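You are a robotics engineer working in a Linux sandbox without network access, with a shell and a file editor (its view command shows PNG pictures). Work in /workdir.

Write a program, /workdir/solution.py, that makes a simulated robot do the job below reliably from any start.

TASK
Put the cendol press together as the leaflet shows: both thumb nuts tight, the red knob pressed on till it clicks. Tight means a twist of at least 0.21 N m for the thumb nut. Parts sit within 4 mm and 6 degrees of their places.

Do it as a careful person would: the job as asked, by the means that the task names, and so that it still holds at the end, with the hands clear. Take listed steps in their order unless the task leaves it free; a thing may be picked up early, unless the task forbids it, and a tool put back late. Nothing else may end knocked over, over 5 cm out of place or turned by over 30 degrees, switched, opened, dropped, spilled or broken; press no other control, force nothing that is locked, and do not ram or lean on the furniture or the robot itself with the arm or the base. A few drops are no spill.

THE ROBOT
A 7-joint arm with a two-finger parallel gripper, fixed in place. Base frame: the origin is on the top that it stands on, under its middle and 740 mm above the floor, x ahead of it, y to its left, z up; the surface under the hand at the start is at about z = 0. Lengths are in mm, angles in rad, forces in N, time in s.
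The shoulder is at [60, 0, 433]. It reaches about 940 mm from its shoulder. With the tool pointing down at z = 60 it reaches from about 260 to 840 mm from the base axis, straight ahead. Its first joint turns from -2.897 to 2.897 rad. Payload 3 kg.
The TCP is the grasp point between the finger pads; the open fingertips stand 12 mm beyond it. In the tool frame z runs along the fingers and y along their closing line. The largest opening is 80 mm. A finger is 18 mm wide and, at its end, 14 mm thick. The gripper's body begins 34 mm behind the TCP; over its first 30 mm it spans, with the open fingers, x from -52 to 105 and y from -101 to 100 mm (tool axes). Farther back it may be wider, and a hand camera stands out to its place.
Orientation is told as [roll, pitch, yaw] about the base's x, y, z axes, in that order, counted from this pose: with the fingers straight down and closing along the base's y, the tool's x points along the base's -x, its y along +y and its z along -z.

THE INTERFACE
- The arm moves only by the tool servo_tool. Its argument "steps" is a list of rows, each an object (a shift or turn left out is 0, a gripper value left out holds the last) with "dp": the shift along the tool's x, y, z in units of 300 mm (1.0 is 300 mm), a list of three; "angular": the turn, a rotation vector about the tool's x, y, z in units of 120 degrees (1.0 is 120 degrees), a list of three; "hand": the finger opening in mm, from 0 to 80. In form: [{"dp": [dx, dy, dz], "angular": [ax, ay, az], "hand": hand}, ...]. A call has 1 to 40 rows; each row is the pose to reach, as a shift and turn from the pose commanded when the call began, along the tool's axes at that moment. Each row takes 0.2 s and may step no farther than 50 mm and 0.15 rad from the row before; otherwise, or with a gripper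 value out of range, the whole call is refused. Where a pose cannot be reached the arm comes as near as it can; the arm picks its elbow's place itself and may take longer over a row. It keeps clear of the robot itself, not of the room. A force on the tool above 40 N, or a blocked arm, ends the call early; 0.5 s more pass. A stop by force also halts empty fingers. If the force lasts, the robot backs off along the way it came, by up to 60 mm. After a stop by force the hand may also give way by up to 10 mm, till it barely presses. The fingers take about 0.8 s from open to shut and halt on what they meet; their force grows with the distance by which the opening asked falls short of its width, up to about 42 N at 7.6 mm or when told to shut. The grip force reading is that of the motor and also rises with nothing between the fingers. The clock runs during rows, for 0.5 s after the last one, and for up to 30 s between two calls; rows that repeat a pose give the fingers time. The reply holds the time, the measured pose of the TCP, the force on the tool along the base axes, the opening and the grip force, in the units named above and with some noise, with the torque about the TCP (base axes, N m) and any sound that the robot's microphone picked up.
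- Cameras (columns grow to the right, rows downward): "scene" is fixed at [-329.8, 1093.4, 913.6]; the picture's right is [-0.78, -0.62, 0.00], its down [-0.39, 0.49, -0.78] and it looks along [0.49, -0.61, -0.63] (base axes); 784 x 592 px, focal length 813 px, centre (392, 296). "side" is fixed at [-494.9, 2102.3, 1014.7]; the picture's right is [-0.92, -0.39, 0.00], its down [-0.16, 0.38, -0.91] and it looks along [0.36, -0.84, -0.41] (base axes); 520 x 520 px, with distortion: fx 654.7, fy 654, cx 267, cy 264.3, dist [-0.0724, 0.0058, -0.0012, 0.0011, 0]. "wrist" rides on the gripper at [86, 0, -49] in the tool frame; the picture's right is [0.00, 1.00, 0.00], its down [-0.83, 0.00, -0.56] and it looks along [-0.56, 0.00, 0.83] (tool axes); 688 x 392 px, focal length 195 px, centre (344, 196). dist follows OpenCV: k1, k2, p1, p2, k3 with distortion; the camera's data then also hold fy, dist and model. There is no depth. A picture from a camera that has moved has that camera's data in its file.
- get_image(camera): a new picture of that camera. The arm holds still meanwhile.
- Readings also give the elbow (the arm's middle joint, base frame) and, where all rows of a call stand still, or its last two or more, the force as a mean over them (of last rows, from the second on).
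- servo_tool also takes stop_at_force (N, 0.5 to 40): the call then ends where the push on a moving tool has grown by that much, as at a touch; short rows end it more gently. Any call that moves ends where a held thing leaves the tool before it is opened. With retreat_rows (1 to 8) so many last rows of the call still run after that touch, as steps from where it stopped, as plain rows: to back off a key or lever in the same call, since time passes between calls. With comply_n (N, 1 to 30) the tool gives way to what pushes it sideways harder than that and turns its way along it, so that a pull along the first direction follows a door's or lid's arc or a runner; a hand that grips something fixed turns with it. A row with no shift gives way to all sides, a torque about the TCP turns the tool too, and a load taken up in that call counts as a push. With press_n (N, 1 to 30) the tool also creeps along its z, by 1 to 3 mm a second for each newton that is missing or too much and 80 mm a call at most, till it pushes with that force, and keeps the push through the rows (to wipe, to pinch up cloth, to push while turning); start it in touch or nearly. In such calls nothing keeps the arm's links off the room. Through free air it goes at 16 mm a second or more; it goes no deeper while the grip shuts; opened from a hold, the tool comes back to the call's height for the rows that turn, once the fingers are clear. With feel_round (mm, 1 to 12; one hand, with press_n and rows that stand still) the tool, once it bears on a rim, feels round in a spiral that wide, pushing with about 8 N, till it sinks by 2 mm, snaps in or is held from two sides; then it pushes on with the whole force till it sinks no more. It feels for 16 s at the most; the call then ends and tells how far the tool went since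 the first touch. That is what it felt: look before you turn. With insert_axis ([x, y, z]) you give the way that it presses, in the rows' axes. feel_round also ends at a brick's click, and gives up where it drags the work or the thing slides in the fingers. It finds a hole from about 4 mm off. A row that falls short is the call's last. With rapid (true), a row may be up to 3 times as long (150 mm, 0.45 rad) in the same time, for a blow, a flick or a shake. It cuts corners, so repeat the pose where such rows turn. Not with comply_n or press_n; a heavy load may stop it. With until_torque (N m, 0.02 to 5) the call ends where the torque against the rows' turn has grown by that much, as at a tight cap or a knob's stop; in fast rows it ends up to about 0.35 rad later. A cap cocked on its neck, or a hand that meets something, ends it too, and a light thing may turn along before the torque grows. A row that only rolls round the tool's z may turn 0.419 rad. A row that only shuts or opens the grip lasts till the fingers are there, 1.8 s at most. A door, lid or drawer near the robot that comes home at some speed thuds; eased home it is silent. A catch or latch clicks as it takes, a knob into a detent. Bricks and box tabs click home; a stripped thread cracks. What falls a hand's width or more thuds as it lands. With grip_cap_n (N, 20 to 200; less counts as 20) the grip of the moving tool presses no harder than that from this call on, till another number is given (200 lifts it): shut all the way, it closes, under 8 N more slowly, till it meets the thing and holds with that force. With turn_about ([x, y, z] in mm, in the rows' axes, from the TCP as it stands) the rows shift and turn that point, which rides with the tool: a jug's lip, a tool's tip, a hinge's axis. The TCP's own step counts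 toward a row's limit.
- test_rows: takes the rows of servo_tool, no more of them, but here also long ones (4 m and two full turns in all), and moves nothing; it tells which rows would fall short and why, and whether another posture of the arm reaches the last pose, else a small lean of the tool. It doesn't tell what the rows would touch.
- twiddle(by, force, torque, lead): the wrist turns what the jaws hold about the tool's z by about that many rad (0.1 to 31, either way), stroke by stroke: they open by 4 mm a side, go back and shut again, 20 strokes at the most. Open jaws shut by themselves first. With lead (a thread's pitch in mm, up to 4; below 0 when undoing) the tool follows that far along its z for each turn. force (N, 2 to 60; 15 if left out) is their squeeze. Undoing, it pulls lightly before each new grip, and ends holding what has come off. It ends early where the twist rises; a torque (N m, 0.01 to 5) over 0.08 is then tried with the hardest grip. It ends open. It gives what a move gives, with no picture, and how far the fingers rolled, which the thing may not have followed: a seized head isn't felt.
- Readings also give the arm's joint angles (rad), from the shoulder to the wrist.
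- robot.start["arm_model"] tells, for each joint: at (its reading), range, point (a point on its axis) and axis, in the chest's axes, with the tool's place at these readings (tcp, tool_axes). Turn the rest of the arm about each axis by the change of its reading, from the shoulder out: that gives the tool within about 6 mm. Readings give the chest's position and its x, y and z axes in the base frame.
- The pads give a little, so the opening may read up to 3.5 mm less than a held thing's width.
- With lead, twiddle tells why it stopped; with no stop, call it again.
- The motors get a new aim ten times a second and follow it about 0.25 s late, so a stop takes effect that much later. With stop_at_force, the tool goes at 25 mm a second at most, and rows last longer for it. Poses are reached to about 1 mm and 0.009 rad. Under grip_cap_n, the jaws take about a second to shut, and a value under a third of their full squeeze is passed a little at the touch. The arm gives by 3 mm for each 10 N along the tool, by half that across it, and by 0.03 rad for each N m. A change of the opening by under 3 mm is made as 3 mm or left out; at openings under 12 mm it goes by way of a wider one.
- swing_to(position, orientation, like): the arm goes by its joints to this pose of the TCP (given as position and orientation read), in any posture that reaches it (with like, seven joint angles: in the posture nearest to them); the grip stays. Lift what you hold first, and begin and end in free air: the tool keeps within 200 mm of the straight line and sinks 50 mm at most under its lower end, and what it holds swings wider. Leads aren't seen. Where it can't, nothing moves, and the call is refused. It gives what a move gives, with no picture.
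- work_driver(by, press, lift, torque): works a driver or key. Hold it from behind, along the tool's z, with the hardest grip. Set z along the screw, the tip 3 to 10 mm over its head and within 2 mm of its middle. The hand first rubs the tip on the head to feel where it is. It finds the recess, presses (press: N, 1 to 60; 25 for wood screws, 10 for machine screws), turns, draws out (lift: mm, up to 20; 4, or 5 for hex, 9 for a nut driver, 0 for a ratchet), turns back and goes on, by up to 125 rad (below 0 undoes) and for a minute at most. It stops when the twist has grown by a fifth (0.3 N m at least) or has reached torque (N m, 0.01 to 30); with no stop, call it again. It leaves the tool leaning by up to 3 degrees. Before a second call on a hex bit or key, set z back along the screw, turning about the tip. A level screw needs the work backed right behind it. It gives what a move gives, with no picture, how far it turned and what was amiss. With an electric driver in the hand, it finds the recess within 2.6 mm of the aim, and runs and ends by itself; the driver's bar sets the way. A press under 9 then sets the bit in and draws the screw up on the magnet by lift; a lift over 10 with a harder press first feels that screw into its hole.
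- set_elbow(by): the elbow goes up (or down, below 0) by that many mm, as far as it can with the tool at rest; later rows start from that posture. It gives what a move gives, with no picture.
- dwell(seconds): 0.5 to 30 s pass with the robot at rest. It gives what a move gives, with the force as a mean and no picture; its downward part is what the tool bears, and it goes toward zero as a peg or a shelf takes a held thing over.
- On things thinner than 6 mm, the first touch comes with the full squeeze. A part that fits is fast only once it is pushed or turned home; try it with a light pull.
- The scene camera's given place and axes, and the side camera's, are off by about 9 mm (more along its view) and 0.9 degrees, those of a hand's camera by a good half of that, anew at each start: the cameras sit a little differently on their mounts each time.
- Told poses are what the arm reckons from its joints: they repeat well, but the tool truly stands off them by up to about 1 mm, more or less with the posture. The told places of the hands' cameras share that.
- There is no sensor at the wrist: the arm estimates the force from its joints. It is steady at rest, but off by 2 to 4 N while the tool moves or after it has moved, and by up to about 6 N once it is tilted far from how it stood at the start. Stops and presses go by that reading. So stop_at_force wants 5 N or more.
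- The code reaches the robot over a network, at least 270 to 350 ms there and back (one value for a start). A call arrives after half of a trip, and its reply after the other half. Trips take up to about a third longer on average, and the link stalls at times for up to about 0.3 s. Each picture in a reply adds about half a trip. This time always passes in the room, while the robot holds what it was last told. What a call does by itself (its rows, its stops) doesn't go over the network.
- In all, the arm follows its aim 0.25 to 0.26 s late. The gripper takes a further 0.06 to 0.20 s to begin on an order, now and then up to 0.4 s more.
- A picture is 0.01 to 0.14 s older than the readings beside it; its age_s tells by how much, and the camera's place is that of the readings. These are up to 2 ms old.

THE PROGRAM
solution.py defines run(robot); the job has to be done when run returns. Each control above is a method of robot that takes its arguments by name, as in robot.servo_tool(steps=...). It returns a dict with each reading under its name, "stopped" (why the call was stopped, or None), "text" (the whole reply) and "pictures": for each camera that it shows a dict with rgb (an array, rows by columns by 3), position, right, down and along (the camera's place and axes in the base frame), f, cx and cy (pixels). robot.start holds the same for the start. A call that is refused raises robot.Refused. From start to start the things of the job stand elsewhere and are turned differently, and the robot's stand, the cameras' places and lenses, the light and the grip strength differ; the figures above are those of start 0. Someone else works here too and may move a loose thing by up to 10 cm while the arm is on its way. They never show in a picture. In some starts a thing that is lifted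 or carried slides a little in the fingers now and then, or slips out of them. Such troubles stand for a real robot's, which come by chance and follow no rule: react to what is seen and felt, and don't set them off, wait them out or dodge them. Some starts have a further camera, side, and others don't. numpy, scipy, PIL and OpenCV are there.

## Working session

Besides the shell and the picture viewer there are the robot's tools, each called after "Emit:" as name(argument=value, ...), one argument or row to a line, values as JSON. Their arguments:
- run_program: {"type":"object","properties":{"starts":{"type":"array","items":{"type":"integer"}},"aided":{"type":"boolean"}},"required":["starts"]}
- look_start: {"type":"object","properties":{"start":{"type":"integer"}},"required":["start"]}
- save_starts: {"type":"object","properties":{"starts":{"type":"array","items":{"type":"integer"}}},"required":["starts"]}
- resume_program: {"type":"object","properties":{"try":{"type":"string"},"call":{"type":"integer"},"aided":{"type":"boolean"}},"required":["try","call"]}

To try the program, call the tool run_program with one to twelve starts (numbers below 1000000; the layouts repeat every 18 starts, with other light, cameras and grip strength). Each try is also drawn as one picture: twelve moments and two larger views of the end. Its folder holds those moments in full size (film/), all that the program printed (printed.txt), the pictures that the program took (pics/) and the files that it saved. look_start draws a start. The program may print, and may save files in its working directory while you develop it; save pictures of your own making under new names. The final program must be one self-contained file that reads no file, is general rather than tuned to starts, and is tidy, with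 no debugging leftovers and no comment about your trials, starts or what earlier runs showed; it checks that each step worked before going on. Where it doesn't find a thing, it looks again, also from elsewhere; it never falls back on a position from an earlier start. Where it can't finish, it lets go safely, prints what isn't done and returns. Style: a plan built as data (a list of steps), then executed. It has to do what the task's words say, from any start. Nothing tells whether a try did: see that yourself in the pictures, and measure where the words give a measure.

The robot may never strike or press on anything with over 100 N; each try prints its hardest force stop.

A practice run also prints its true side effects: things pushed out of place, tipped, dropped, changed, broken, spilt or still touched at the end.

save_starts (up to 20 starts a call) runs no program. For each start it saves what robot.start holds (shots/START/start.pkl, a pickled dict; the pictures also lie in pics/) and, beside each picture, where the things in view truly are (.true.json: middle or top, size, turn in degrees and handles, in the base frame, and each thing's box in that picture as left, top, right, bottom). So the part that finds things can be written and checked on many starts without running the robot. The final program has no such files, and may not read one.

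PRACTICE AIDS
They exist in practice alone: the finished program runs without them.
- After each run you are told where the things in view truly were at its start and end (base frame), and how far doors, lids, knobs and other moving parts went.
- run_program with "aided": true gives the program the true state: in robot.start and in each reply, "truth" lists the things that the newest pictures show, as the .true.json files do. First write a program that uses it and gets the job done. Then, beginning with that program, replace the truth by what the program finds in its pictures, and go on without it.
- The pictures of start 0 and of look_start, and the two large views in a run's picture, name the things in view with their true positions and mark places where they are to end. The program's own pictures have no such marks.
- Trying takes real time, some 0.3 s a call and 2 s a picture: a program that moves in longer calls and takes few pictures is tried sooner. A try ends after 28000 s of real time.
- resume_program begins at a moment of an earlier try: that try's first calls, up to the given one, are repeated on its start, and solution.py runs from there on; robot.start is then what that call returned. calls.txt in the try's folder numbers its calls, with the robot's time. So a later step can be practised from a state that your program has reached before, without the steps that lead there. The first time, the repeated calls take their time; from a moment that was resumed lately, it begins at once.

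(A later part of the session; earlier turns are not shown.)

```bash
cd /workdir && cat > /tmp/a.py <<'E'
import pickle, json, numpy as np,glob
from scipy.spatial.transform import Rotation as Ro
np.set_printoptions(precision=3,suppress=True,linewidth=150)
R0=np.diag([-1.,1,-1])
for s in range(18):
    d=pickle.load(open(f'shots/{s}/start.pkl','rb'))
    R=Ro.from_euler('xyz',d['orientation']).as_matrix()@R0
    w=d['pictures']['wrist']
    print(s,R.T@(w['position']-d['position']),R.T@w['right'],R.T@w['along'],w['rgb'].shape,[k for k in d['pictures']['scene']])
def hit(s,uv,z):
    c=pickle.load(open(f'shots/{s}/start.pkl','rb'))['pictures']['scene']
    r=c['along']+c['right']*(uv[0]-c['cx'])/c['f']+c['down']*(uv[1]-c['cy'])/c['f']
    return c['position']+r*(z-c['position'][2])/r[2]
for z in (60,80,100,120):
    print(z,hit(0,(508,320),z),hit(3,(397,850-592),z),hit(14,(1970-1568,251),z),hit(9,(423,905-592),z),hit(7,(1402-784,325),z))
E
python3 /tmp/a.py; python3 -c "
from PIL import Image
W=Image.new('RGB',(520*4,520*2))
for i,s in enumerate([1,2,3,6,7,9,10,14]):
    W.paste(Image.open(f'shots/{s}/pics/000_side.png'),((i%4)*520,(i//4)*520))
W.save('v/sides.png')"
```

```text
0 [ 85.4     0.071 -49.3  ] [-0.     1.    -0.001] [-0.561  0.001  0.828] (392, 688, 3) ['position', 'right', 'down', 'along', 'f', 'cx', 'cy', 'age_s', 'rgb']
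1 [ 85.1    -0.452 -49.202] [ 0.  1. -0.] [-0.563  0.     0.827] (392, 688, 3) ['position', 'right', 'down', 'along', 'f', 'cx', 'cy', 'age_s', 'rgb']
2 [ 85.201  -0.571 -49.27 ] [0.001 1.    0.002] [-0.562 -0.001  0.827] (392, 688, 3) ['position', 'right', 'down', 'along', 'f', 'cx', 'cy', 'age_s', 'rgb']
3 [ 85.3  -0.8 -49.2] [ 0.001  1.    -0.002] [-0.562  0.003  0.827] (392, 688, 3) ['position', 'right', 'down', 'along', 'f', 'cx', 'cy', 'age_s', 'rgb']
4 [ 85.6  -0.5 -49.2] [ 0.001  1.    -0.002] [-0.562  0.002  0.827] (392, 688, 3) ['position', 'right', 'down', 'along', 'f', 'cx', 'cy', 'age_s', 'rgb']
5 [ 85.001  -0.63  -49.2  ] [-0.002  1.     0.   ] [-0.563 -0.002  0.827] (392, 688, 3) ['position', 'right', 'down', 'along', 'f', 'cx', 'cy', 'age_s', 'rgb']
6 [ 85.3  -0.2 -49. ] [-0.001  1.    -0.   ] [-0.562 -0.001  0.827] (392, 688, 3) ['position', 'right', 'down', 'along', 'f', 'cx', 'cy', 'age_s', 'rgb']
7 [ 85.5  -0.6 -49.2] [-0.001  1.     0.002] [-0.563 -0.002  0.827] (392, 688, 3) ['position', 'right', 'down', 'along', 'f', 'cx', 'cy', 'age_s', 'rgb']
8 [ 85.401  -0.229 -49.3  ] [-0.002  1.     0.   ] [-0.562 -0.001  0.827] (392, 688, 3) ['position', 'right', 'down', 'along', 'f', 'cx', 'cy', 'age_s', 'rgb']
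9 [ 85.003  -0.46  -49.1  ] [-0.001  1.    -0.001] [-0.563  0.     0.826] (392, 688, 3) ['position', 'right', 'down', 'along', 'f', 'cx', 'cy', 'age_s', 'rgb']
10 [ 85.401  -0.329 -49.2  ] [-0.     1.    -0.001] [-0.564  0.001  0.826] (392, 688, 3) ['position', 'right', 'down', 'along', 'f', 'cx', 'cy', 'age_s', 'rgb']
11 [ 85.2  -0.3 -49.2] [-0.001  1.     0.   ] [-0.563 -0.001  0.827] (392, 688, 3) ['position', 'right', 'down', 'along', 'f', 'cx', 'cy', 'age_s', 'rgb']
12 [ 85.1    -0.601 -49.401] [0.002 1.    0.   ] [-0.562  0.001  0.827] (392, 688, 3) ['position', 'right', 'down', 'along', 'f', 'cx', 'cy', 'age_s', 'rgb']
13 [ 85.301  -0.22  -49.4  ] [-0.002  1.    -0.   ] [-0.563 -0.001  0.827] (392, 688, 3) ['position', 'right', 'down', 'along', 'f', 'cx', 'cy', 'age_s', 'rgb']
14 [ 85.4  -0.6 -49.4] [0.001 1.    0.001] [-0.562 -0.001  0.827] (392, 688, 3) ['position', 'right', 'down', 'along', 'f', 'cx', 'cy', 'age_s', 'rgb']
15 [ 85.1  -0.5 -49.3] [ 0.003  1.    -0.   ] [-0.563  0.002  0.826] (392, 688, 3) ['position', 'right', 'down', 'along', 'f', 'cx', 'cy', 'age_s', 'rgb']
16 [ 85.4  -0.4 -49.2] [-0.001  1.    -0.002] [-0.562  0.001  0.827] (392, 688, 3) ['position', 'right', 'down', 'along', 'f', 'cx', 'cy', 'age_s', 'rgb']
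17 [ 85.199  -0.67  -49.3  ] [ 0.001  1.    -0.001] [-0.562  0.002  0.827] (392, 688, 3) ['position', 'right', 'down', 'along', 'f', 'cx', 'cy', 'age_s', 'rgb']
60 [149.244 193.462  60.   ] [119.16  165.168  60.   ] [107.23  127.386  60.   ] [150.831 199.837  60.   ] [128.464 178.894  60.   ]
80 [138.02  214.548  80.   ] [126.977 177.563  80.   ] [112.955 152.521  80.   ] [150.898 216.519  80.   ] [146.084 200.551  80.   ]
100 [126.796 235.633 100.   ] [134.794 189.958 100.   ] [118.679 177.656 100.   ] [150.964 233.2   100.   ] [163.704 222.208 100.   ]
120 [115.572 256.719 120.   ] [142.611 202.352 120.   ] [124.403 202.79  120.   ] [151.03  249.882 120.   ] [181.324 243.864 120.   ]
```

View /workdir/v/sides.png

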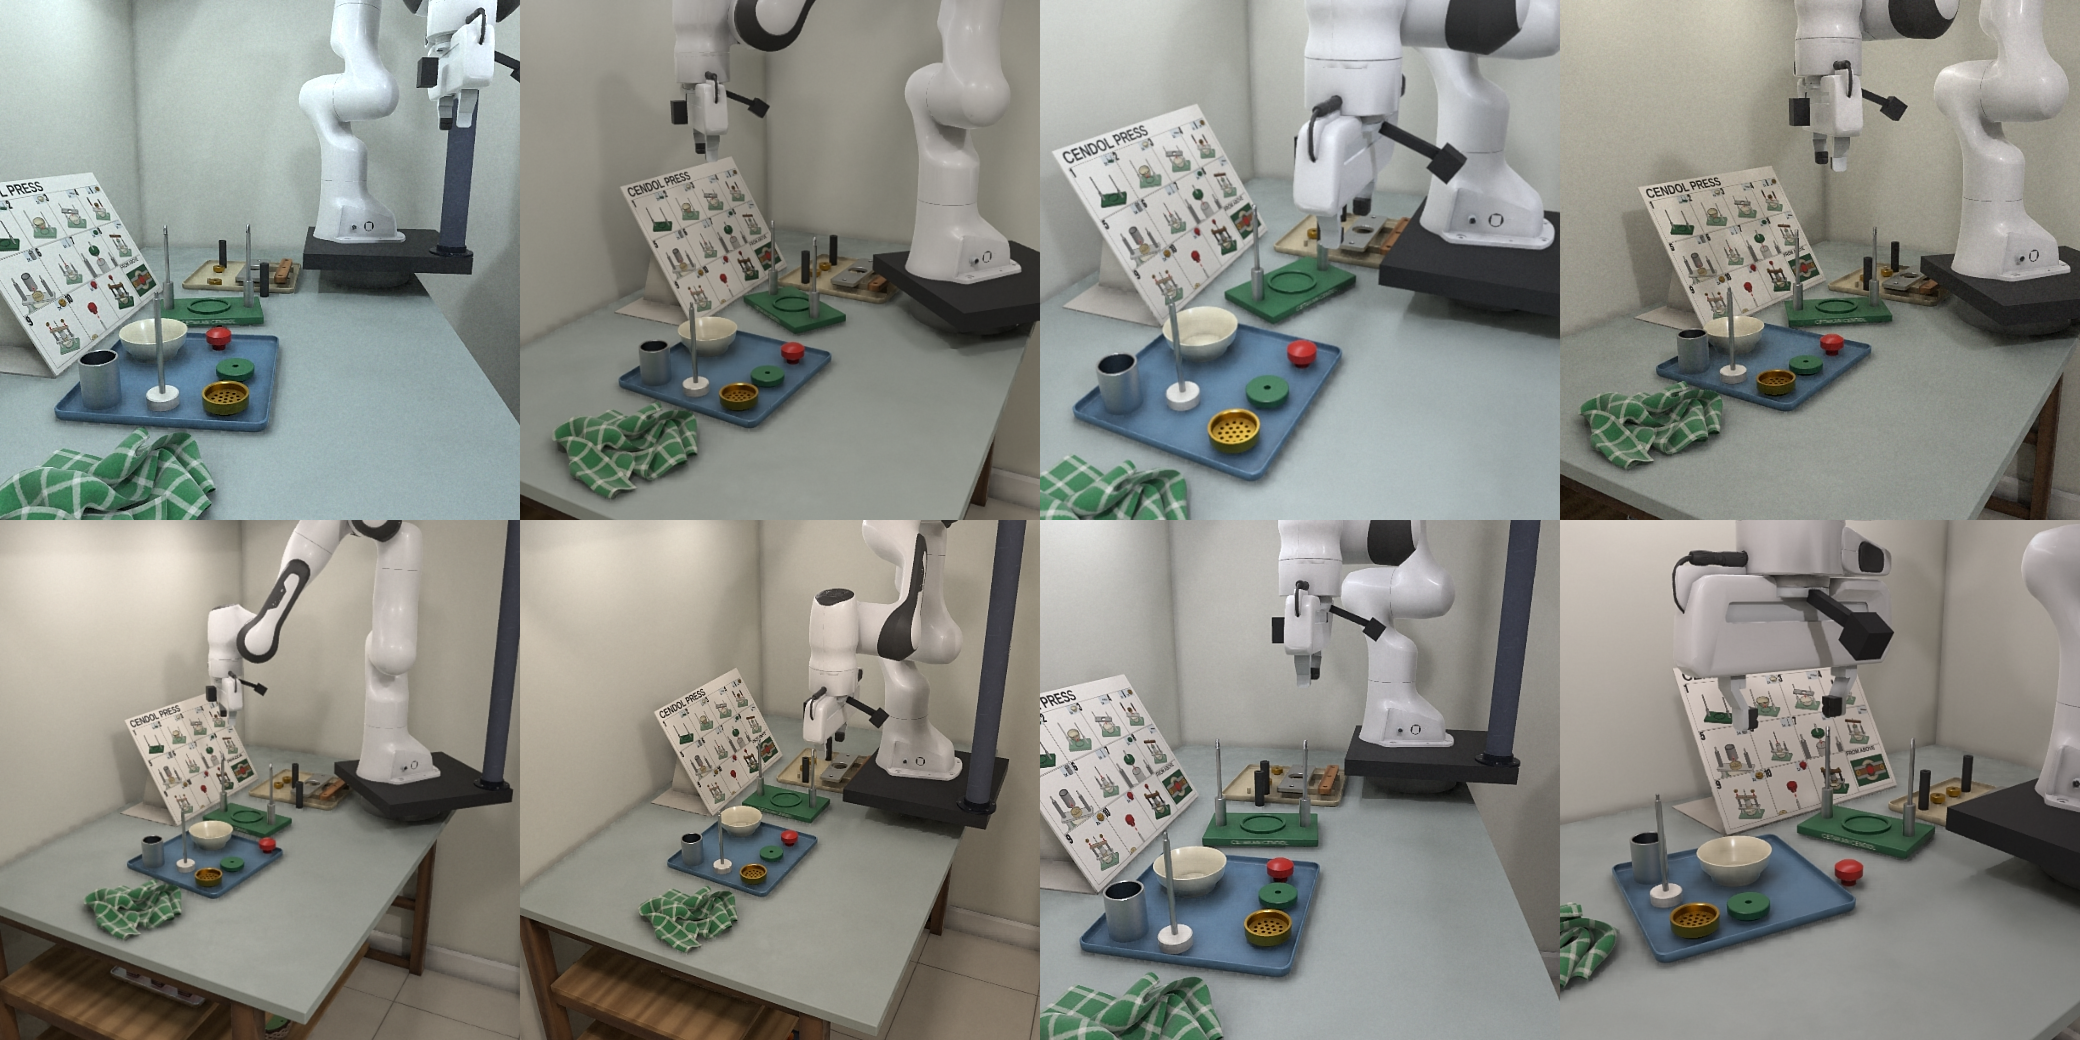

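```bash
cd /workdir && mkdir -p dev && cat > dev/base.py <<'E'
import numpy as np, cv2, pickle, os
from scipy.spatial.transform import Rotation as Rot
np.set_printoptions(precision=2,suppress=True,linewidth=170)
R0=np.diag([-1.,1,-1])
def rz(a): return Rot.from_rotvec([0,0,a]).as_matrix()
def ry(a): return Rot.from_rotvec([0,a,0]).as_matrix()
def rx(a): return Rot.from_rotvec([a,0,0]).as_matrix()
D=np.radians
def ori(yaw,ty=0,tx=0): return rz(D(yaw))@R0@ry(D(ty))@rx(D(tx))
class Arm:
    def __init__(s,robot):
        s.r=robot; s.take(robot.start); s.hand=None; s.n=0; s.log=[]
    def take(s,rep):
        s.last=rep
        if 'position' in rep:
            s.p=np.array(rep['position'],float); s.R=Rot.from_euler('xyz',rep['orientation']).as_matrix()@R0
        return rep
    def rows(s,p,R,step=40,astep=.13,hand=None):
        d=s.R.T@(np.array(p,float)-s.p); w=Rot.from_matrix(s.R.T@R).as_rotvec()
        n=int(max(1,np.ceil(np.linalg.norm(d)/step),np.ceil(np.linalg.norm(w)/astep)))
        n=min(n,38)
        out=[]
        for i in range(1,n+1):
            r={'dp':list(d*i/n/300),'angular':list(w*i/n/D(120))}
            if hand is not None: r['hand']=hand
            out.append(r)
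        return out
    def go(s,p,R=None,step=40,astep=.13,hand=None,hold=0,v=True,**k):
        R=s.R if R is None else R
        rows=s.rows(p,R,step,astep,hand); rows+=rows[-1:]*hold
        rep=s.take(s.r.servo_tool(steps=rows,**k))
        if v: s.show('go',p,R)
        return rep
    def show(s,tag,p=None,R=None):
        r=s.last
        e='' if p is None else f"err {s.p-np.array(p)} {np.degrees(Rot.from_matrix(s.R@R.T).as_rotvec())}"
        print(tag,'t',r['t'],s.p,e,'F',r['ft_force'],'M',r['moment'],'w',r['width'],r['grasp_force'],'q',r['joint angles'],r['stopped'] or '', {k:v for k,v in r.items() if k not in ('t','position','orientation','ft_force','moment','width','grasp_force','joint angles','elbow','chest position','chest axes','stopped','text','pictures','truth','arm_model')} or '')
    def grip(s,w,**k):
        s.take(s.r.servo_tool(steps=[{'hand':w}],**k)); s.show('grip')
    def test(s,p,R):
        d=s.R.T@(np.array(p,float)-s.p); w=Rot.from_matrix(s.R.T@R).as_rotvec()
        return s.r.test_rows(steps=[{'dp':list(d/300),'angular':list(w/D(120))}])
    def pic(s,cam='wrist',tag=''):
        rep=s.take(s.r.get_image(camera=cam))
        pc=rep['pictures'][cam]
        name=f'{s.n:03d}_{cam}_{tag}'; s.n+=1
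        pickle.dump(dict(pc,p=s.p,R=s.R,truth=rep.get('truth'),width=rep.get('width'),q=rep.get('joint angles')),open(name+'.pkl','wb'))
        return rep
E
cat dev/base.py - > solution.py <<'E'
def run(robot):
    print(os.getcwd(), os.listdir('.'), os.path.exists('/workdir/dev'))
    a=Arm(robot)
    print(robot.start['truth'])
    r=a.go([400,189,330],ori(0)); print(r['text']); print(r.keys(), list(r['pictures']))
    r=a.pic(); print(r['text'], r.keys())
    for p,R in [([190,10,25],ori(90)),([190,10,25],ori(-90)),([263,10,23],ori(90)),([263,10,23],ori(0)),([190,90,25],ori(90)),([190,90,25],ori(90,30)),([190,90,25],ori(90,-30)),([190,10,25],ori(180,30)),([190,10,25],ori(180,-30))]:
        print(p,R[:,2],a.test(p,R)['text'])
    a.go([400,189,330],ori(0,34)); a.pic(tag='a')
    a.go([400,189,330],ori(90))
    a.go([330,260,300],ori(180)); a.pic(tag='b'); a.pic('scene')
    a.go([330,10,200],ori(180)); a.pic(tag='c'); a.pic('scene')
    a.go([290,10,110],ori(180)); a.pic(tag='c'); a.pic('scene')
    a.go([330,10,260],ori(180));
    a.go([250,560,260],ori(180)); a.pic(tag='d'); a.pic('scene')
    a.go([200,560,200],ori(180)); a.pic(tag='d'); a.pic('scene')
E
```

```text
(no output)
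```

Emit:
run_program(
  starts=[0],
  aided=true,
)

```text
start 0: the program ran to its end; ended at 31 s after 30 calls; force stops 0; side effects: none; picture: runs/002_start0/film.png
truly, at the start (base frame, mm): press base middle [264.0, 263.0, 89.0], turned -74.0 degrees; enamel bowl middle [345.0, 516.0, 24.0], turned 147.0 degrees; spacer middle [321.0, 117.0, 41.0], turned 26.0 degrees; spacer middle [319.0, -43.0, 41.0], turned -59.0 degrees; cradle plate middle [263.0, 10.0, 23.0], turned -90.0 degrees; yoke bar middle [190.0, 10.0, 25.0], turned -90.0 degrees; sieve cup middle [225.0, 623.0, 15.0], turned -86.0 degrees; barrel middle [384.0, 633.0, 34.0], turned -86.0 degrees; plunger middle [304.0, 628.0, 78.0], turned -86.0 degrees; barrel lid middle [228.0, 516.0, 12.0], turned -73.0 degrees; thumb nut middle [341.0, 39.0, 12.0], turned 89.0 degrees; thumb nut middle [360.0, -18.0, 12.0], turned -90.0 degrees; palm knob middle [212.0, 440.0, 20.0], turned 16.0 degrees; cendol press leaflet middle [563.0, 278.0, 133.0], turned -91.0 degrees; ribbed tray middle [285.0, 10.0, 10.0], turned -90.0 degrees
truly, at the end (base frame, mm): press base middle [264.0, 263.0, 89.0], turned -74.0 degrees; enamel bowl middle [345.0, 516.0, 24.0], turned 147.0 degrees; spacer middle [321.0, 117.0, 41.0], turned 26.0 degrees; spacer middle [319.0, -43.0, 41.0], turned -59.0 degrees; cradle plate middle [263.0, 10.0, 23.0], turned -90.0 degrees; yoke bar middle [190.0, 10.0, 25.0], turned -90.0 degrees; sieve cup middle [225.0, 623.0, 15.0], turned -86.0 degrees; barrel middle [384.0, 633.0, 34.0], turned -86.0 degrees; plunger middle [304.0, 628.0, 78.0], turned -86.0 degrees; barrel lid middle [228.0, 516.0, 12.0], turned -73.0 degrees; thumb nut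 middle [341.0, 39.0, 12.0], turned 89.0 degrees; thumb nut middle [360.0, -18.0, 12.0], turned -90.0 degrees; palm knob middle [212.0, 440.0, 20.0], turned 16.0 degrees; draining tray middle [305.0, 546.0, 7.0], turned -86.0 degrees; green napkin middle [288.0, 790.0, 15.0], its own corners [[259.0, 769.0, 1.0], [234.0, 800.0, 30.0], [226.0, 851.0, 3.0], [384.0, 716.0, 1.0]], 29% lying open; layer cake middle [235.0, 704.0, -215.0], turned -86.0 degrees
ld meet the robot's body; short by 231.0 mm and 1.763 rad; no clear posture reaches the last pose from here)
[190, 10, 25] [-0.5   0.   -0.87] every row is in reach
go t 7.1 [400.3 188.9 329.7] err [ 0.3 -0.1 -0.3] [-0.24  0.32  0.16] F [0.7, 1.0, -1.1] M [0.04, 0.2, 0.16] w 80.0 0.0 q [0.435, 0.002, -0.033, 2.316, 0.22, 1.391, 0.297]  {"joints allow a turn about the tool's z of": [1.745, -3.84]}
go t 11.1 [399.6 189.2 330.6] err [-0.4  0.2  0.6] [ 0.29 -0.   -0.1 ] F [0.7, 1.3, 0.4] M [-0.1, -0.09, 0.13] w 80.0 0.1 q [0.56, -0.33, -0.056, 2.71, -0.019, 0.757, -1.047]  {"joints allow a turn about the tool's z of": [3.84, -3.316]}
go t 14.6 [330.6 260.3 299.7] err [ 0.6  0.3 -0.3] [ 0.11 -0.17 -0.09] F [0.3, 1.8, 0.0] M [-0.1, -0.25, 0.06] w 80.0 0.0 q [0.904, -0.3, -0.15, 2.779, -0.075, 0.658, -2.32]  {"joints allow a turn about the tool's z of": [4.887, -2.094]}
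go t 19.4 [330.7  44.8 213.4] err [ 0.7 34.8 13.4] [-0.23  0.12 -0.32] F [-0.8, 0.8, -1.4] M [0.05, -0.12, 0.16] w 80.0 0.0 q [-0.7, -0.527, 1.208, 3.033, 1.042, 0.572, -3.644]  {'out of reach, approached as far as the arm can': 'row 7 (row 7: joint 4, 7 at its end (1 is at the shoulder); short by 38.0 mm and 0.0 rad)', "joints allow a turn about the tool's z of": [5.934, 0.0]}
go t 21.5 [329.7  43.2 205.1] err [39.7 33.2 95.1] [-0.57  0.52 -0.2 ] F [0.0, 0.9, 0.3] M [0.11, -0.07, 0.2] w 80.0 0.0 q [-0.742, -0.471, 1.25, 3.032, 1.035, 0.518, -3.643]  {'out of reach, approached as far as the arm can': 'row 1 (row 1: joint 4, 7 at its end (1 is at the shoulder); short by 30.0 mm and 0.0 rad)', "joints allow a turn about the tool's z of": [5.934, 0.0]}
go t 23.7 [331.3  38.  214.2] err [  1.3  28.  -45.8] [-0.17  0.69 -0.2 ] F [1.7, 0.0, 0.0] M [0.06, 0.18, 0.07] w 80.0 0.1 q [-0.717, -0.52, 1.19, 3.032, 1.011, 0.579, -3.653]  {'out of reach, approached as far as the arm can': 'row 1 (row 1: joint 4, 7 at its end (1 is at the shoulder); short by 22.0 mm and 0.017 rad)', "joints allow a turn about the tool's z of": [5.934, 0.0]}
go t 27.6 [250.3 561.  257.9] err [ 0.3  1.  -2.1] [-0.17 -0.    0.02] F [-0.7, 0.6, 0.2] M [0.17, -0.08, 0.22] w 80.0 0.0 q [-0.894, -0.712, 2.054, 2.005, 0.799, 0.937, -2.407]  {"joints allow a turn about the tool's z of": [1.92, -1.571]}
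go t 30.1 [200.5 559.7 199.9] err [ 0.5 -0.3 -0.1] [-0.17 -0.11  0.02] F [0.9, -0.8, 1.6] M [0.22, -0.15, 0.16] w 80.0 0.1 q [-0.862, -0.768, 2.159, 2.054, 0.894, 0.831, -2.386]  {"joints allow a turn about the tool's z of": [0.0, -1.571]}
```

```bash
cd /workdir && ls runs/002_start0 runs/002_start0/*/; cut -c1-900 runs/002_start0/printed.txt | head -50; cat runs/002_start0/calls.txt | head -20
```

```text
runs/002_start0:
000_wrist_.pkl
001_wrist_a.pkl
002_wrist_b.pkl
003_scene_.pkl
004_wrist_c.pkl
005_scene_.pkl
006_wrist_c.pkl
007_scene_.pkl
008_wrist_d.pkl
009_scene_.pkl
010_wrist_d.pkl
011_scene_.pkl
calls.txt
film
film.png
pics
printed.txt
solution.py

runs/002_start0/film/:
00_0s.png
01_5s.png
02_11s.png
03_11s.png
04_15s.png
05_20s.png
06_22s.png
07_28s.png
08_28s.png
09_28s.png
10_31s.png
11_31s.png

runs/002_start0/pics/:
000_scene.json
000_scene.png
000_side.json
000_side.png
000_wrist.json
000_wrist.png
002_wrist.json
002_wrist.png
014_wrist.json
014_wrist.png
018_wrist.json
018_wrist.png
019_scene.json
019_scene.png
021_wrist.json
021_wrist.png
022_scene.json
022_scene.png
024_wrist.json
024_wrist.png
025_scene.json
025_scene.png
029_wrist.json
029_wrist.png
030_scene.json
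030_scene.png
032_wrist.json
032_wrist.png
033_scene.json
033_scene.png
/workdir/runs/002_start0 ['.link', 'solution.py', 'printed.txt', 'pics'] True
[{'name': 'press base', 'centre': [264.0, 263.0, 89.0], 'size': [200.0, 120.0, 178.0], 'yaw': -74.0, 'tilt': 0, 'foot_top_z': [0.0, 178.0]}, {'name': 'enamel bowl', 'centre': [345.0, 516.0, 24.0], 'size': [104.0, 101.0, 41.0], 'yaw': 147.0, 'tilt': 0, 'foot_top_z': [4.0, 45.0]}, {'name': 'spacer', 'centre': [321.0, 117.0, 41.0], 'size': [20.0, 20.0, 74.0], 'yaw': 26.0, 'tilt': 0, 'foot_top_z': [4.0, 78.0]}, {'name': 'spacer', 'centre': [319.0, -43.0, 41.0], 'size': [20.0, 20.0, 74.0], 'yaw': -59.0, 'tilt': 0, 'foot_top_z': [4.0, 78.0]}, {'name': 'cradle plate', 'centre': [263.0, 10.0, 23.0], 'size': [184.0, 58.0, 8.0], 'yaw': -90.0, 'tilt': 0, 'foot_top_z': [19.0, 27.0]}, {'name': 'yoke bar', 'centre': [190.0, 10.0, 25.0], 'size': [184.0, 28.0, 12.0], 'yaw': -90.0, 'tilt': 0, 'foot_top_z': [19.0, 31.0]}, {'name': 'sieve cup', 'centre': [225.0, 623.0, 15.0], 'size': [58.0, 58.0, 21.0], 'y
go t 1.3 [399.8 189.2 330.3] err [-0.2  0.2  0.3] [ 0.   -0.23  0.  ] F [0.0, 0.2, -0.1] M [0.09, -0.03, 0.03] w 80.0 0.1 q [0.443, -0.33, 0.068, 2.712, 0.03, 0.756, 0.485]  {"joints allow a turn about the tool's z of": [2.269, -4.887]}
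t: 1.3
position: [399.8, 189.2, 330.3]
orientation: [0.0, -0.004, 0.0]
ft_force: [0.0, 0.2, -0.1]
moment: [0.09, -0.03, 0.03]
width: 80.0
grasp_force: 0.1
joint angles: [0.443, -0.33, 0.068, 2.712, 0.03, 0.756, 0.485]
elbow: [34.9, -5.0, 759.1]
joints allow a turn about the tool's z of: [2.269, -4.887]
chest position: [-0.0, -0.0, 433.0]
chest axes: [[1.0, 0.0, 0.0], [0.0, 1.0, 0.0], [0.0, 0.0, 1.0]]
dict_keys(['stopped', 'text', 't', 'position', 'orientation', 'ft_force', 'moment', 'width', 'grasp_force', 'joint angles', 'elbow', "joints allow a turn about the tool's z of", 'chest position', 'chest axes', 'truth', 'pictures']) []
taken dict_keys(['stopped', 'text', 'taken', 'truth', 'pictures'])
[190, 10, 25] [ 0.  0. -1.] would fall short: row 1 (row 1: the arm would meet the robot's body; short by 92.0 mm and 0.349 rad; no clear posture reaches the last pose from here)
[190, 10, 25] [ 0.  0. -1.] would fall short: row 1 (row 1: the arm would meet the robot's body; short by 128.0 mm and 0.489 rad; no clear posture reaches the last pose from here)
[263, 10, 23] [ 0.  0. -1.] every row is in reach
[263, 10, 23] [ 0.  0. -1.] every row is in reach
[190, 90, 25] [ 0.  0. -1.] would fall short: row 1 (row 1: the arm would meet the robot's body; short by 57.0 mm and 0.227 rad; no clear posture reaches the last pose from here)
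[190, 90, 25] [-0.   -0.5  -0.87] would fall short: row 1 (row 1: the arm would meet the robot's body; short by 73.0 mm and 0.314 rad; no clear posture reaches the last pose from here)
[190, 90, 25] [ 0.    0.5  -0.87] would fall short: row 1 (row 1: the arm would meet the robot's body; short by 71.0 mm and 0.314 rad; no clear posture reaches the last pose from here)
[190, 10, 25] [ 0.5  -0.   -0.87] would fall short: row 1 (row 1: the arm would meet the robot's body; short by 231.0 mm and 1.763 rad; no clear posture reaches the last pose from here)
[190, 10, 25] [-0.5   0.   -0.87] every row is in reach
go t 7.1 [400.3 188.9 329.7] err [ 0.3 -0.1 -0.3] [-0.24  0.32  0.16] F [0.7, 1.0, -1.1] M [0.04, 0.2, 0.16] w 80.0 0.0 q [0.435, 0.002, -0.033, 2.316, 0.22, 1.391, 0.297]  {"joints allow a turn about the tool's z of": [1.745, -3.84]}
go t 11.1 [399.6 189.2 330.6] err [-0.4  0.2  0.6] [ 0.29 -0.   -0.1 ] F [0.7, 1.3, 0.4] M [-0.1, -0.09, 0.13] w 80.0 0.1 q [0.56, -0.33, -0.056, 2.71, -0.019, 0.757, -1.047]  {"joints allow a turn about the tool's z of": [3.84, -3.316]}
go t 14.6 [330.6 260.3 299.7] err [ 0.6  0.3 -0.3] [ 0.11 -0.17 -0.09] F [0.3, 1.8, 0.0] M [-0.1, -0.25, 0.06] w 80.0 0.0 q [0.904, -0.3, -0.15, 2.779, -0.075, 0.658, -2.32]  {"joints allow a turn about the tool's z of": [4.887, -2.094]}
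go t 19.4 [330.7  44.8 213.4] err [ 0.7 34.8 13.4] [-0.23  0.12 -0.32] F [-0.8, 0.8, -1.4] M [0.05, -0.12, 0.16] w 80.0 0.0 q [-0.7, -0.527, 1.208, 3.033, 1.042, 0.572, -3.644]  {'out of reach, approached as far as the arm can': 'row 7 (row 7: joint 4, 7 at its end (1 is at the shoulder); short by 38.0 mm and 0.0 rad)', "joints allow a turn about the tool's z of": [5.934, 0.0]}
go t 21.5 [329.7  43.2 205.1] err [39.7 33.2 95.1] [-0.57  0.52 -0.2 ] F [0.0, 0.9, 0.3] M [0.11, -0.07, 0.2] w 80.0 0.0 q [-0.742, -0.471, 1.25, 3.032, 1.035, 0.518, -3.643]  {'out of reach, approached as far as the arm can': 'row 1 (row 1: joint 4, 7 at its end (1 is at the shoulder); short by 30.0 mm and 0.0 rad)', "joints allow a turn about the tool's z of": [5.934, 0.0]}
go t 23.7 [331.3  38.  214.2] err [  1.3  28.  -45.8] [-0.17  0.69 -0.2 ] F [1.7, 0.0, 0.0] M [0.06, 0.18, 0.07] w 80.0 0.1 q [-0.717, -0.52, 1.19, 3.032, 1.011, 0.579, -3.653]  {'out of reach, approached as far as the arm can': 'row 1 (row 1: joint 4, 7 at its end (1 is at the shoulder); short by 22.0 mm and 0.017 rad)', "joints allow a turn about the tool's z of": [5.934, 0.0]}
go t 27.6 [250.3 561.  257.9] err [ 0.3  1.  -2.1] [-0.17 -0.    0.02] F [-0.7, 0.6, 0.2] M [0.17, -0.08, 0.22] w 80.0 0.0 q [-0.894, -0.712, 2.054, 2.005, 0.799, 0.937, -2.407]  {"joints allow a turn about the tool's z of": [1.92, -1.571]}
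go t 30.1 [200.5 559.7 199.9] err [ 0.5 -0.3 -0.1] [-0.17 -0.11  0.02] F [0.9, -0.8, 1.6] M [0.22, -0.15, 0.16] w 80.0 0.1 q [-0.862, -0.768, 2.159, 2.054, 0.894, 0.831, -2.386]  {"joints allow a turn about the tool's z of": [0.0, -1.571]}
1 1.3 s servo_tool
2 1.6 s get_image
3 2.2 s test_rows
4 2.6 s test_rows
5 2.9 s test_rows
6 3.3 s test_rows
7 3.7 s test_rows
8 4.1 s test_rows
9 4.5 s test_rows
10 4.8 s test_rows
11 5.2 s test_rows
12 7.1 s servo_tool
13 7.4 s get_image
14 11.1 s servo_tool
15 14.6 s servo_tool
16 14.9 s get_image
17 15.4 s get_image
18 19.4 s servo_tool
19 19.8 s get_image
20 20.3 s get_image
```

View /workdir/runs/002_start0/film.png

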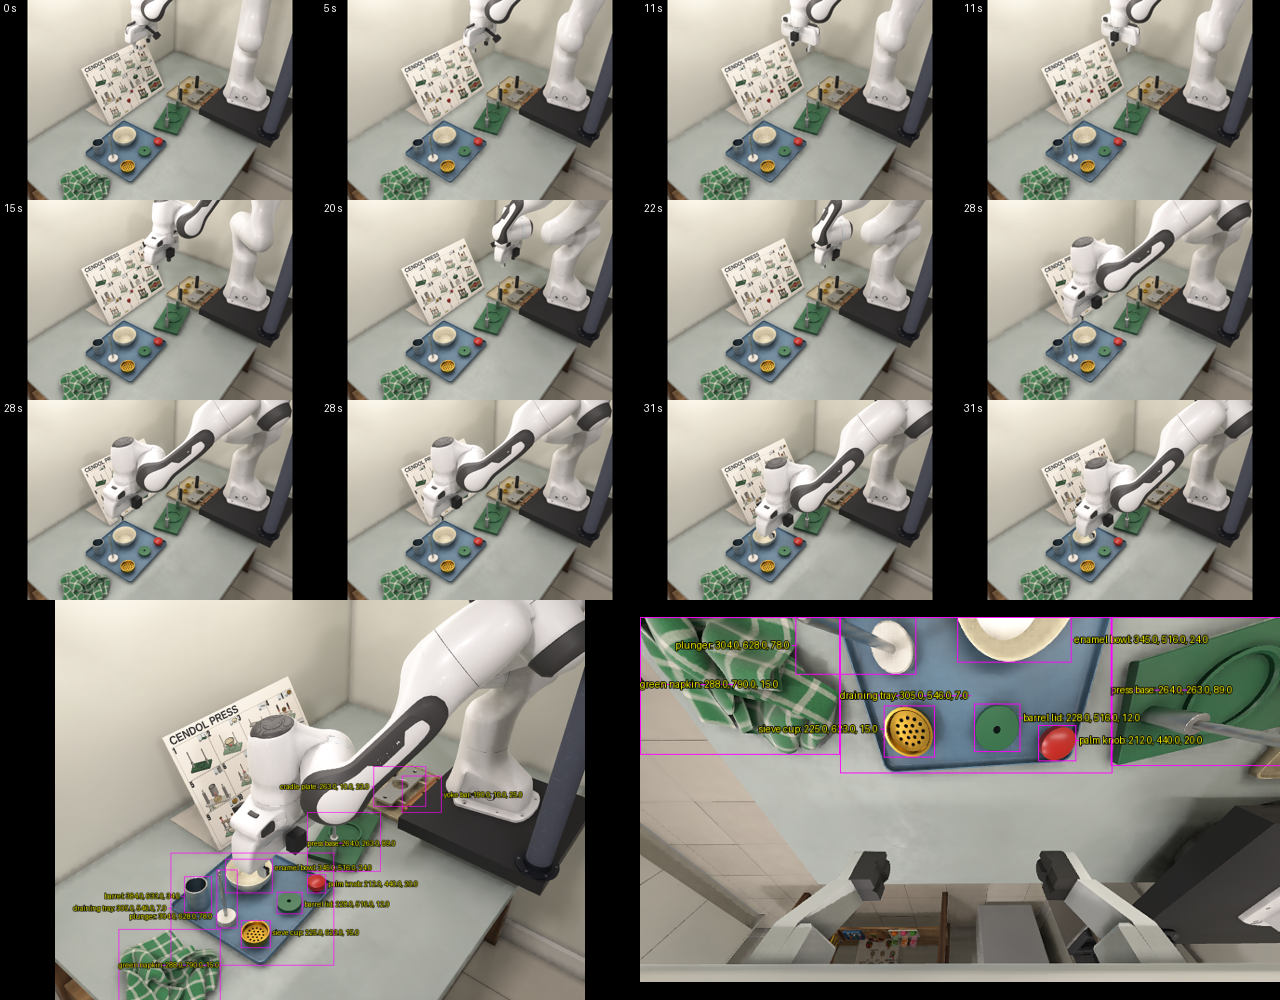

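```bash
cd /workdir && cat > dev/mont.py <<'E'
import sys,pickle,glob,numpy as np
from PIL import Image,ImageDraw
def load(f):
    return Image.fromarray(pickle.load(open(f,'rb'))['rgb']) if f.endswith('pkl') else Image.open(f).convert('RGB')
def mont(files,out,cols=2,scale=1.0,crop=None):
    ims=[]
    for f in files:
        im=load(f)
        if crop: im=im.crop(crop)
        im=im.resize((int(im.width*scale),int(im.height*scale)),Image.BICUBIC)
        ImageDraw.Draw(im).text((3,3),'/'.join(f.split('/')[-2:]),fill=(255,255,0)); ims.append(im)
    w=max(i.width for i in ims);h=max(i.height for i in ims)
    W=Image.new('RGB',(w*cols,h*((len(ims)+cols-1)//cols)))
    for i,im in enumerate(ims): W.paste(im,((i%cols)*w,(i//cols)*h))
    W.save(out)
if __name__=='__main__':
    a=sys.argv[1:]; crop=None
    if a[0].startswith('crop='): crop=tuple(map(int,a.pop(0)[5:].split(',')))
    mont(a[3:],a[0],int(a[1]),float(a[2]),crop)
E
python3 dev/mont.py v/m.png 2 1.4 runs/002_start0/00[1248]_wrist*.pkl
```

```text
(no output)
```

View /workdir/v/m.png

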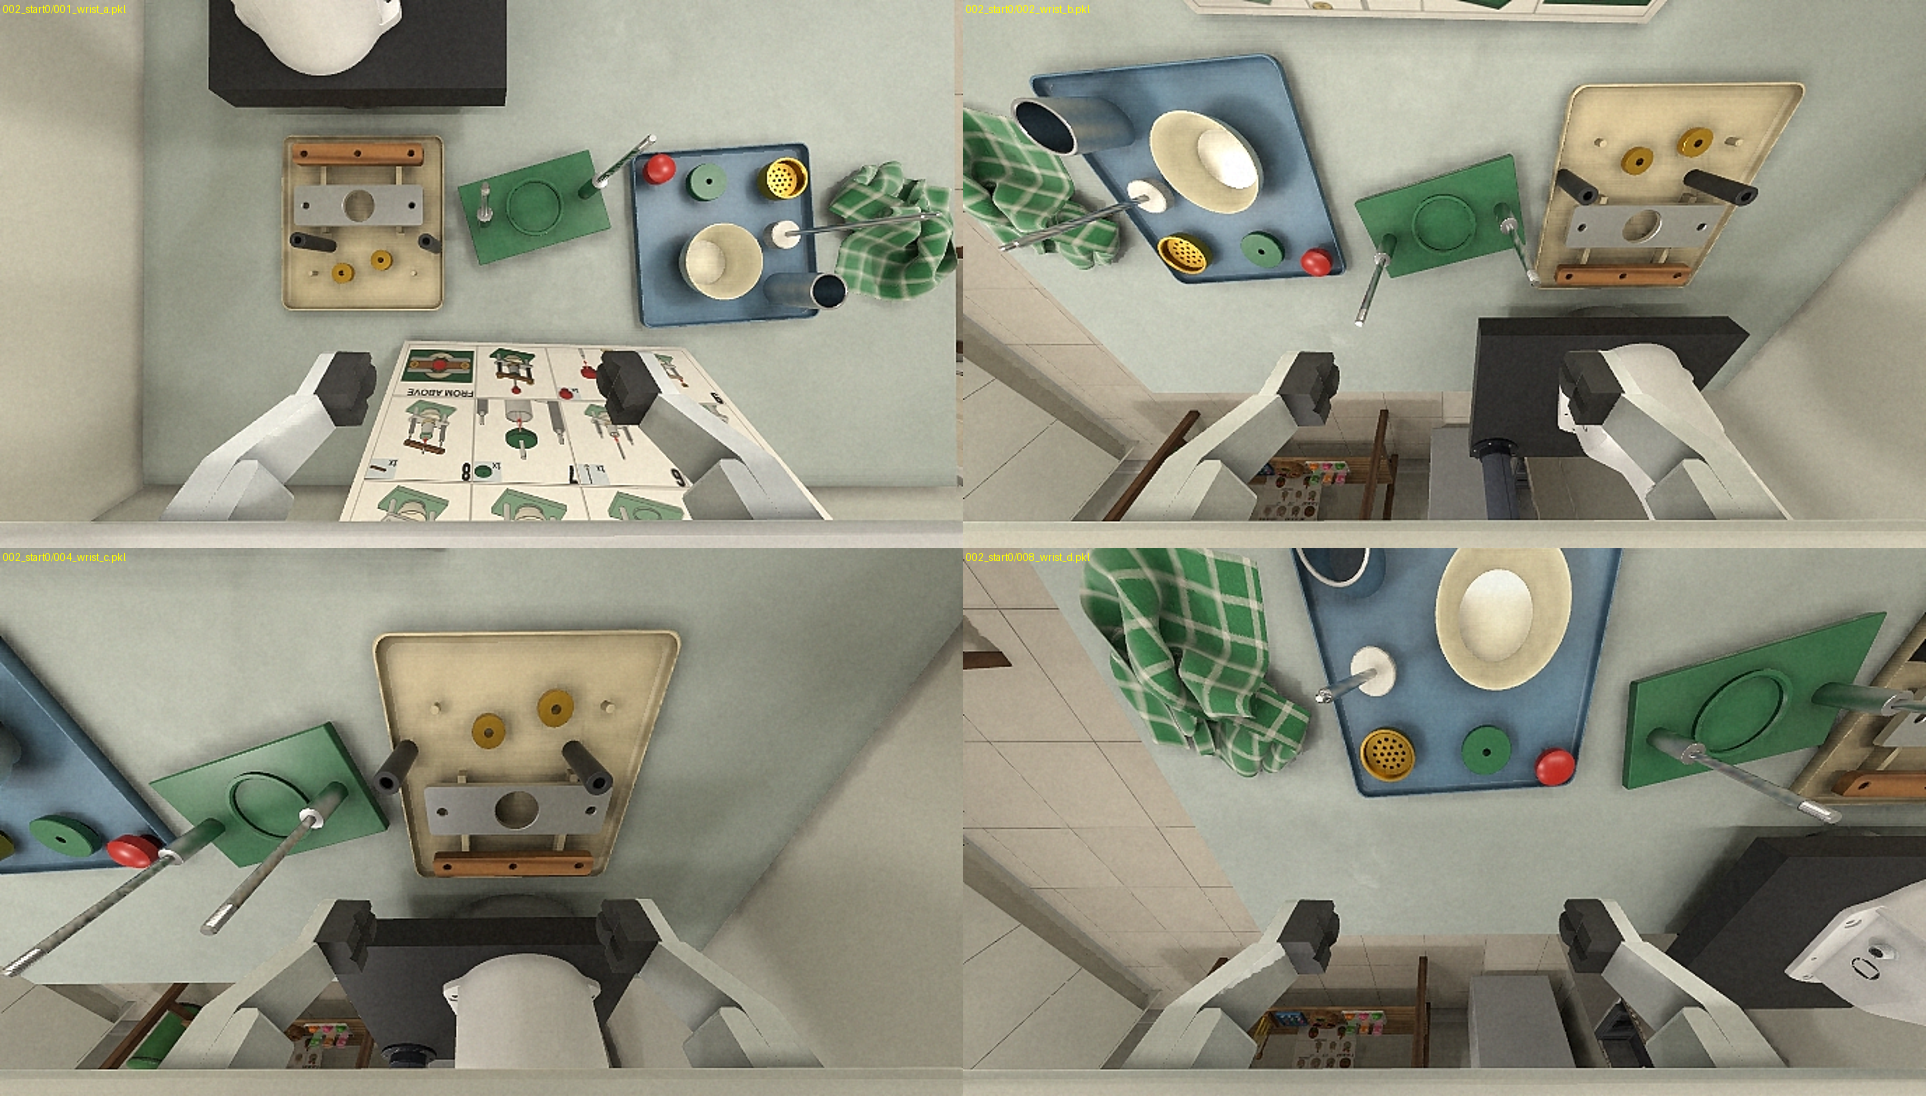

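```bash
cd /workdir && cat > dev/kin0.py <<'E'
import pickle,numpy as np
from scipy.spatial.transform import Rotation as Rot
np.set_printoptions(precision=3,suppress=True,linewidth=170)
def fk(m,q):
    R=np.eye(3);t=np.zeros(3);P=[];A=[]
    for i in range(7):
        p=np.array(m['point'][i]);a=np.array(m['axis'][i]);a/=np.linalg.norm(a)
        P.append(R@p+t);A.append(R@a)
        Ri=Rot.from_rotvec(a*(q[i]-m['at'][i])).as_matrix()
        t=t+R@(p-Ri@p);R=R@Ri
    return np.array(P),np.array(A),R@np.array(m['tcp'])+t,R@np.array(m['tool_axes']).T
for s in (0,1,7):
    m=pickle.load(open(f'shots/{s}/start.pkl','rb'))['arm_model']
    print(*fk(m,np.zeros(7)),sep='\n')
E
python3 dev/kin0.py
cat dev/base.py - > solution.py <<'E'
CP=np.array([85.3,-0.4,-49.2])
def look(a,target,dist,yaw,ty,tag,up=10):
    R=ori(yaw,ty)
    d=R@np.array([-np.sin(D(34-up)),0,np.cos(D(34-up))])
    p=np.array(target)-d*dist-R@CP
    z=max(260,p[2])
    if np.linalg.norm(p[:2]-a.p[:2])>1:
        a.go([a.p[0],a.p[1],max(z,a.p[2])],v=False)
        a.go([p[0],p[1],z],R,v=False)
    a.go(p,R,hold=2); a.pic(tag=tag)
def run(robot):
    a=Arm(robot)
    a.go([450,0,330],ori(0))
    for yaw,ty in ((0,34),(-45,34),(45,34),(0,0),(90,10),(-45,0),(135,0)):
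        a.go([450,0,330],ori(yaw,ty),hold=2); a.pic(tag='cal')
    for w in (60,40,20,0,80):
        a.grip(w); a.pic(tag=f'f{w}')
    a.go([450,0,330],ori(60))
    for p in ([550,150,280],[450,200,280],[330,-200,280]):
        a.go(p,ori(-45,20),hold=2); a.pic(tag='cal')
    # start 7
    look(a,[242,-267,20],135,-45,0,'nut')
    look(a,[281,-228,20],135,-45,34,'nut')
    look(a,[193,-179,27],170,-45,40,'plate')
    look(a,[141,-127,27],230,-45,50,'yoke')
    look(a,[437,-8,15],290,40,24,'base')
    look(a,[483,-67,178],80,0,0,'rod')
    look(a,[483,-67,178],70,90,-20,'rod')
    look(a,[391,51,178],70,40,-20,'rod')
    look(a,[438,178,20],110,0,0,'knob')
    look(a,[438,178,20],110,-45,-30,'knob',up=-10)
    look(a,[536,235,12],110,-45,-30,'lid',up=-10)
    look(a,[536,235,12],120,45,24,'lid')
    look(a,[600,286,15],120,45,24,'sieve')
    look(a,[600,286,15],110,45,-30,'sieve',up=-10)
    look(a,[700,161,64],200,45,24,'barrel')
    look(a,[636,208,152],70,45,-20,'plunger')
    look(a,[555,100,45],200,0,24,'bowl')
E
```

```text
[[ 60.      0.      0.   ]
 [ 60.      0.      0.   ]
 [ 60.002  -0.03  316.007]
 [142.519   0.032 316.069]
 [ 60.014   0.048 700.104]
 [ 60.014   0.048 700.104]
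 [-27.924   0.05  807.172]]
[[ 0.  0.  1.]
 [ 0.  1.  0.]
 [ 0. -0.  1.]
 [ 0.  1. -0.]
 [ 0.  0.  1.]
 [ 0.  1. -0.]
 [ 0.  0.  1.]]
[-27.947  -0.008 907.173]
[[ 1.  0.  0.]
 [-0.  1.  0.]
 [-0. -0.  1.]]
[[ 60.      0.      0.   ]
 [ 60.      0.      0.   ]
 [ 59.977   0.024 316.004]
 [142.521  -0.024 316.015]
 [ 60.101  -0.011 699.976]
 [ 60.101  -0.011 699.976]
 [-27.956   0.016 806.952]]
[[ 0.  0.  1.]
 [ 0.  1.  0.]
 [-0.  0.  1.]
 [ 0.  1. -0.]
 [ 0.  0.  1.]
 [ 0.  1. -0.]
 [ 0.  0.  1.]]
[-27.973   0.013 906.952]
[[ 1. -0.  0.]
 [ 0.  1.  0.]
 [-0. -0.  1.]]
[[ 60.      0.      0.   ]
 [ 60.      0.      0.   ]
 [ 59.952  -0.042 316.027]
 [142.468  -0.024 316.046]
 [ 59.942  -0.076 700.026]
 [ 59.942  -0.076 700.026]
 [-28.051  -0.051 807.041]]
[[ 0.  0.  1.]
 [ 0.  1.  0.]
 [-0. -0.  1.]
 [-0.  1.  0.]
 [-0. -0.  1.]
 [-0.  1.  0.]
 [-0. -0.  1.]]
[-28.133  -0.059 907.041]
[[ 1. -0. -0.]
 [ 0.  1. -0.]
 [ 0.  0.  1.]]
```

Emit:
run_program(
  starts=[7],
  aided=true,
)

```text
start 7: the program ran to its end; ended at 162 s after 100 calls; force stops 1, the hardest at 42 N; side effects: none; picture: runs/003_start7/film.png
truly, at the start (base frame, mm): press base middle [437.0, -8.0, 89.0], turned -52.0 degrees; enamel bowl middle [555.0, 100.0, 24.0], turned -95.0 degrees; spacer middle [234.0, -216.0, 41.0], turned 158.0 degrees; spacer middle [271.0, -73.0, 37.0], turned 112.0 degrees; cradle plate middle [193.0, -179.0, 23.0], turned -135.0 degrees; yoke bar middle [141.0, -127.0, 25.0], turned -135.0 degrees; sieve cup middle [600.0, 286.0, 15.0], turned -141.0 degrees; barrel middle [700.0, 161.0, 34.0], turned -141.0 degrees; plunger middle [636.0, 208.0, 78.0], turned 4.0 degrees; barrel lid middle [536.0, 235.0, 12.0], turned -141.0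 degrees; thumb nut middle [281.0, -228.0, 12.0], turned -135.0 degrees; thumb nut middle [242.0, -267.0, 12.0], turned -135.0 degrees; palm knob middle [438.0, 178.0, 20.0], turned 70.0 degrees; cendol press leaflet middle [530.0, -251.0, 133.0], turned -136.0 degrees; ribbed tray middle [209.0, -194.0, 10.0], turned -135.0 degrees; draining tray middle [583.0, 176.0, 7.0], turned -141.0 degrees
truly, at the end (base frame, mm): press base middle [437.0, -8.0, 89.0], turned -52.0 degrees; enamel bowl middle [555.0, 100.0, 24.0], turned -95.0 degrees; spacer middle [234.0, -216.0, 41.0], turned 158.0 degrees; spacer middle [271.0, -73.0, 37.0], turned 112.0 degrees; cradle plate middle [193.0, -179.0, 23.0], turned -135.0 degrees; yoke bar middle [141.0, -127.0, 25.0], turned -135.0 degrees; sieve cup middle [600.0, 286.0, 15.0], turned -141.0 degrees; barrel middle [700.0, 161.0, 34.0], turned -141.0 degrees; plunger middle [636.0, 208.0, 78.0], turned 4.0 degrees; barrel lid middle [502.0, 186.0, 12.0], turned -141.0 degrees; thumb nut middle [281.0, -228.0, 12.0], turned -135.0 degrees; thumb nut middle [242.0, -267.0, 12.0], turned -135.0 degrees; palm knob middle [438.0, 178.0, 20.0], turned 70.0 degrees; draining tray middle [583.0, 176.0, 7.0], turned -141.0 degrees; green napkin middle [762.0, 355.0, 15.0], its own corners [[727.0, 361.0, 1.0], [731.0, 400.0, 30.0], [761.0, 442.0, 3.0], [778.0, 235.0, 1.0]], 29% lying open; cendol press leaflet middle [534.0, -257.0, 133.0], turned -134.0 degrees
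073, 1.745]  {'mean force': [-0.61, 1.19, -1.52], "joints allow a turn about the tool's z of": [1.396, -6.283]}
go t 121.7 [531.9 240.9  42.4] err [0.76 0.48 0.04] [ 0.17 -0.04 -0.12] F [0.0, 1.8, -1.6] M [-0.12, 0.0, 0.13] w 79.5 0.2 q [-1.806, -1.002, 2.491, 2.194, 0.141, 0.131, 1.573]  {'mean force': [-0.01, 1.85, -1.63], "joints allow a turn about the tool's z of": [1.222, -6.109]}
go t 130.3 [577.5 275.5  52. ] err [ 0.83 -0.73 -0.36] [ 0.12 -0.27 -0.32] F [-0.6, -0.6, -0.7] M [0.13, -0.02, -0.04] w 79.5 0.0 q [-2.094, -1.098, 2.527, 1.587, 0.539, 1.079, -0.548]  {'mean force': [-0.38, -0.3, -0.88], "joints allow a turn about the tool's z of": [2.793, -3.142]}
go t 136.6 [640.8 328.8  55.6] err [0.13 1.57 0.24] [ 0.27 -0.12  0.22] F [0.3, -1.0, 0.0] M [0.16, -0.04, 0.03] w 79.5 0.1 q [-2.206, -1.333, 2.478, 1.072, 0.585, 1.337, -0.475]  {'mean force': [0.26, -0.95, -0.46], "joints allow a turn about the tool's z of": [2.618, -3.316]}
go t 143.4 [595.  281.2 126.2] err [ 0.42  0.06 80.84] [-0.46 -0.17 -0.05] F [0.6, 0.2, 1.3] M [-0.06, 0.05, 0.05] w 79.5 0.1 q [-1.922, -0.831, 2.466, 2.033, 1.932, 0.468, -1.772] stopped in row 6: the force on the tool passed its limit at 42 N (the readings are from after the stop); the commanded pose is now the measured one {"joints allow a turn about the tool's z of": [4.014, -2.269], 'stops so far': '1, the hardest at 42 N', 'stopped in row 6': 'the force on the tool passed its limit at 42 N (the readings are from after the stop); the commanded pose is now the measured one'}
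go t 149.5 [740.8 203.1 184.9] err [0.13 0.87 0.54] [ 0.24 -0.24  0.09] F [-0.1, -0.9, -0.6] M [0.24, 0.0, 0.18] w 79.5 0.1 q [-2.4, -1.316, 2.229, 0.864, 0.654, 1.597, -0.688]  {'mean force': [-0.13, -0.58, -1.01], "joints allow a turn about the tool's z of": [2.793, -3.142], 'stops so far': '1, the hardest at 42 N'}
go t 154.9 [669.5 241.8 185.5] err [-0.41 -0.68  0.2 ] [0.03 0.12 0.02] F [0.5, 0.3, 0.3] M [0.03, 0.21, 0.07] w 79.5 0.0 q [-2.046, -0.798, 2.388, 1.911, 1.288, 0.599, -1.292]  {'mean force': [0.56, 0.32, -0.08], "joints allow a turn about the tool's z of": [3.316, -2.443], 'stops so far': '1, the hardest at 42 N'}
go t 161.0 [612.4 100.7 164.9] err [-0.51  0.3  -0.46] [-0.16  0.12  0.3 ] F [0.5, -1.2, 0.5] M [0.13, 0.14, -0.14] w 79.5 0.0 q [-2.168, -0.99, 2.176, 1.749, 0.815, 1.361, -0.339]  {'mean force': [0.57, -1.23, 0.08], "joints allow a turn about the tool's z of": [2.443, -3.491], 'stops so far': '1, the hardest at 42 N'}
```

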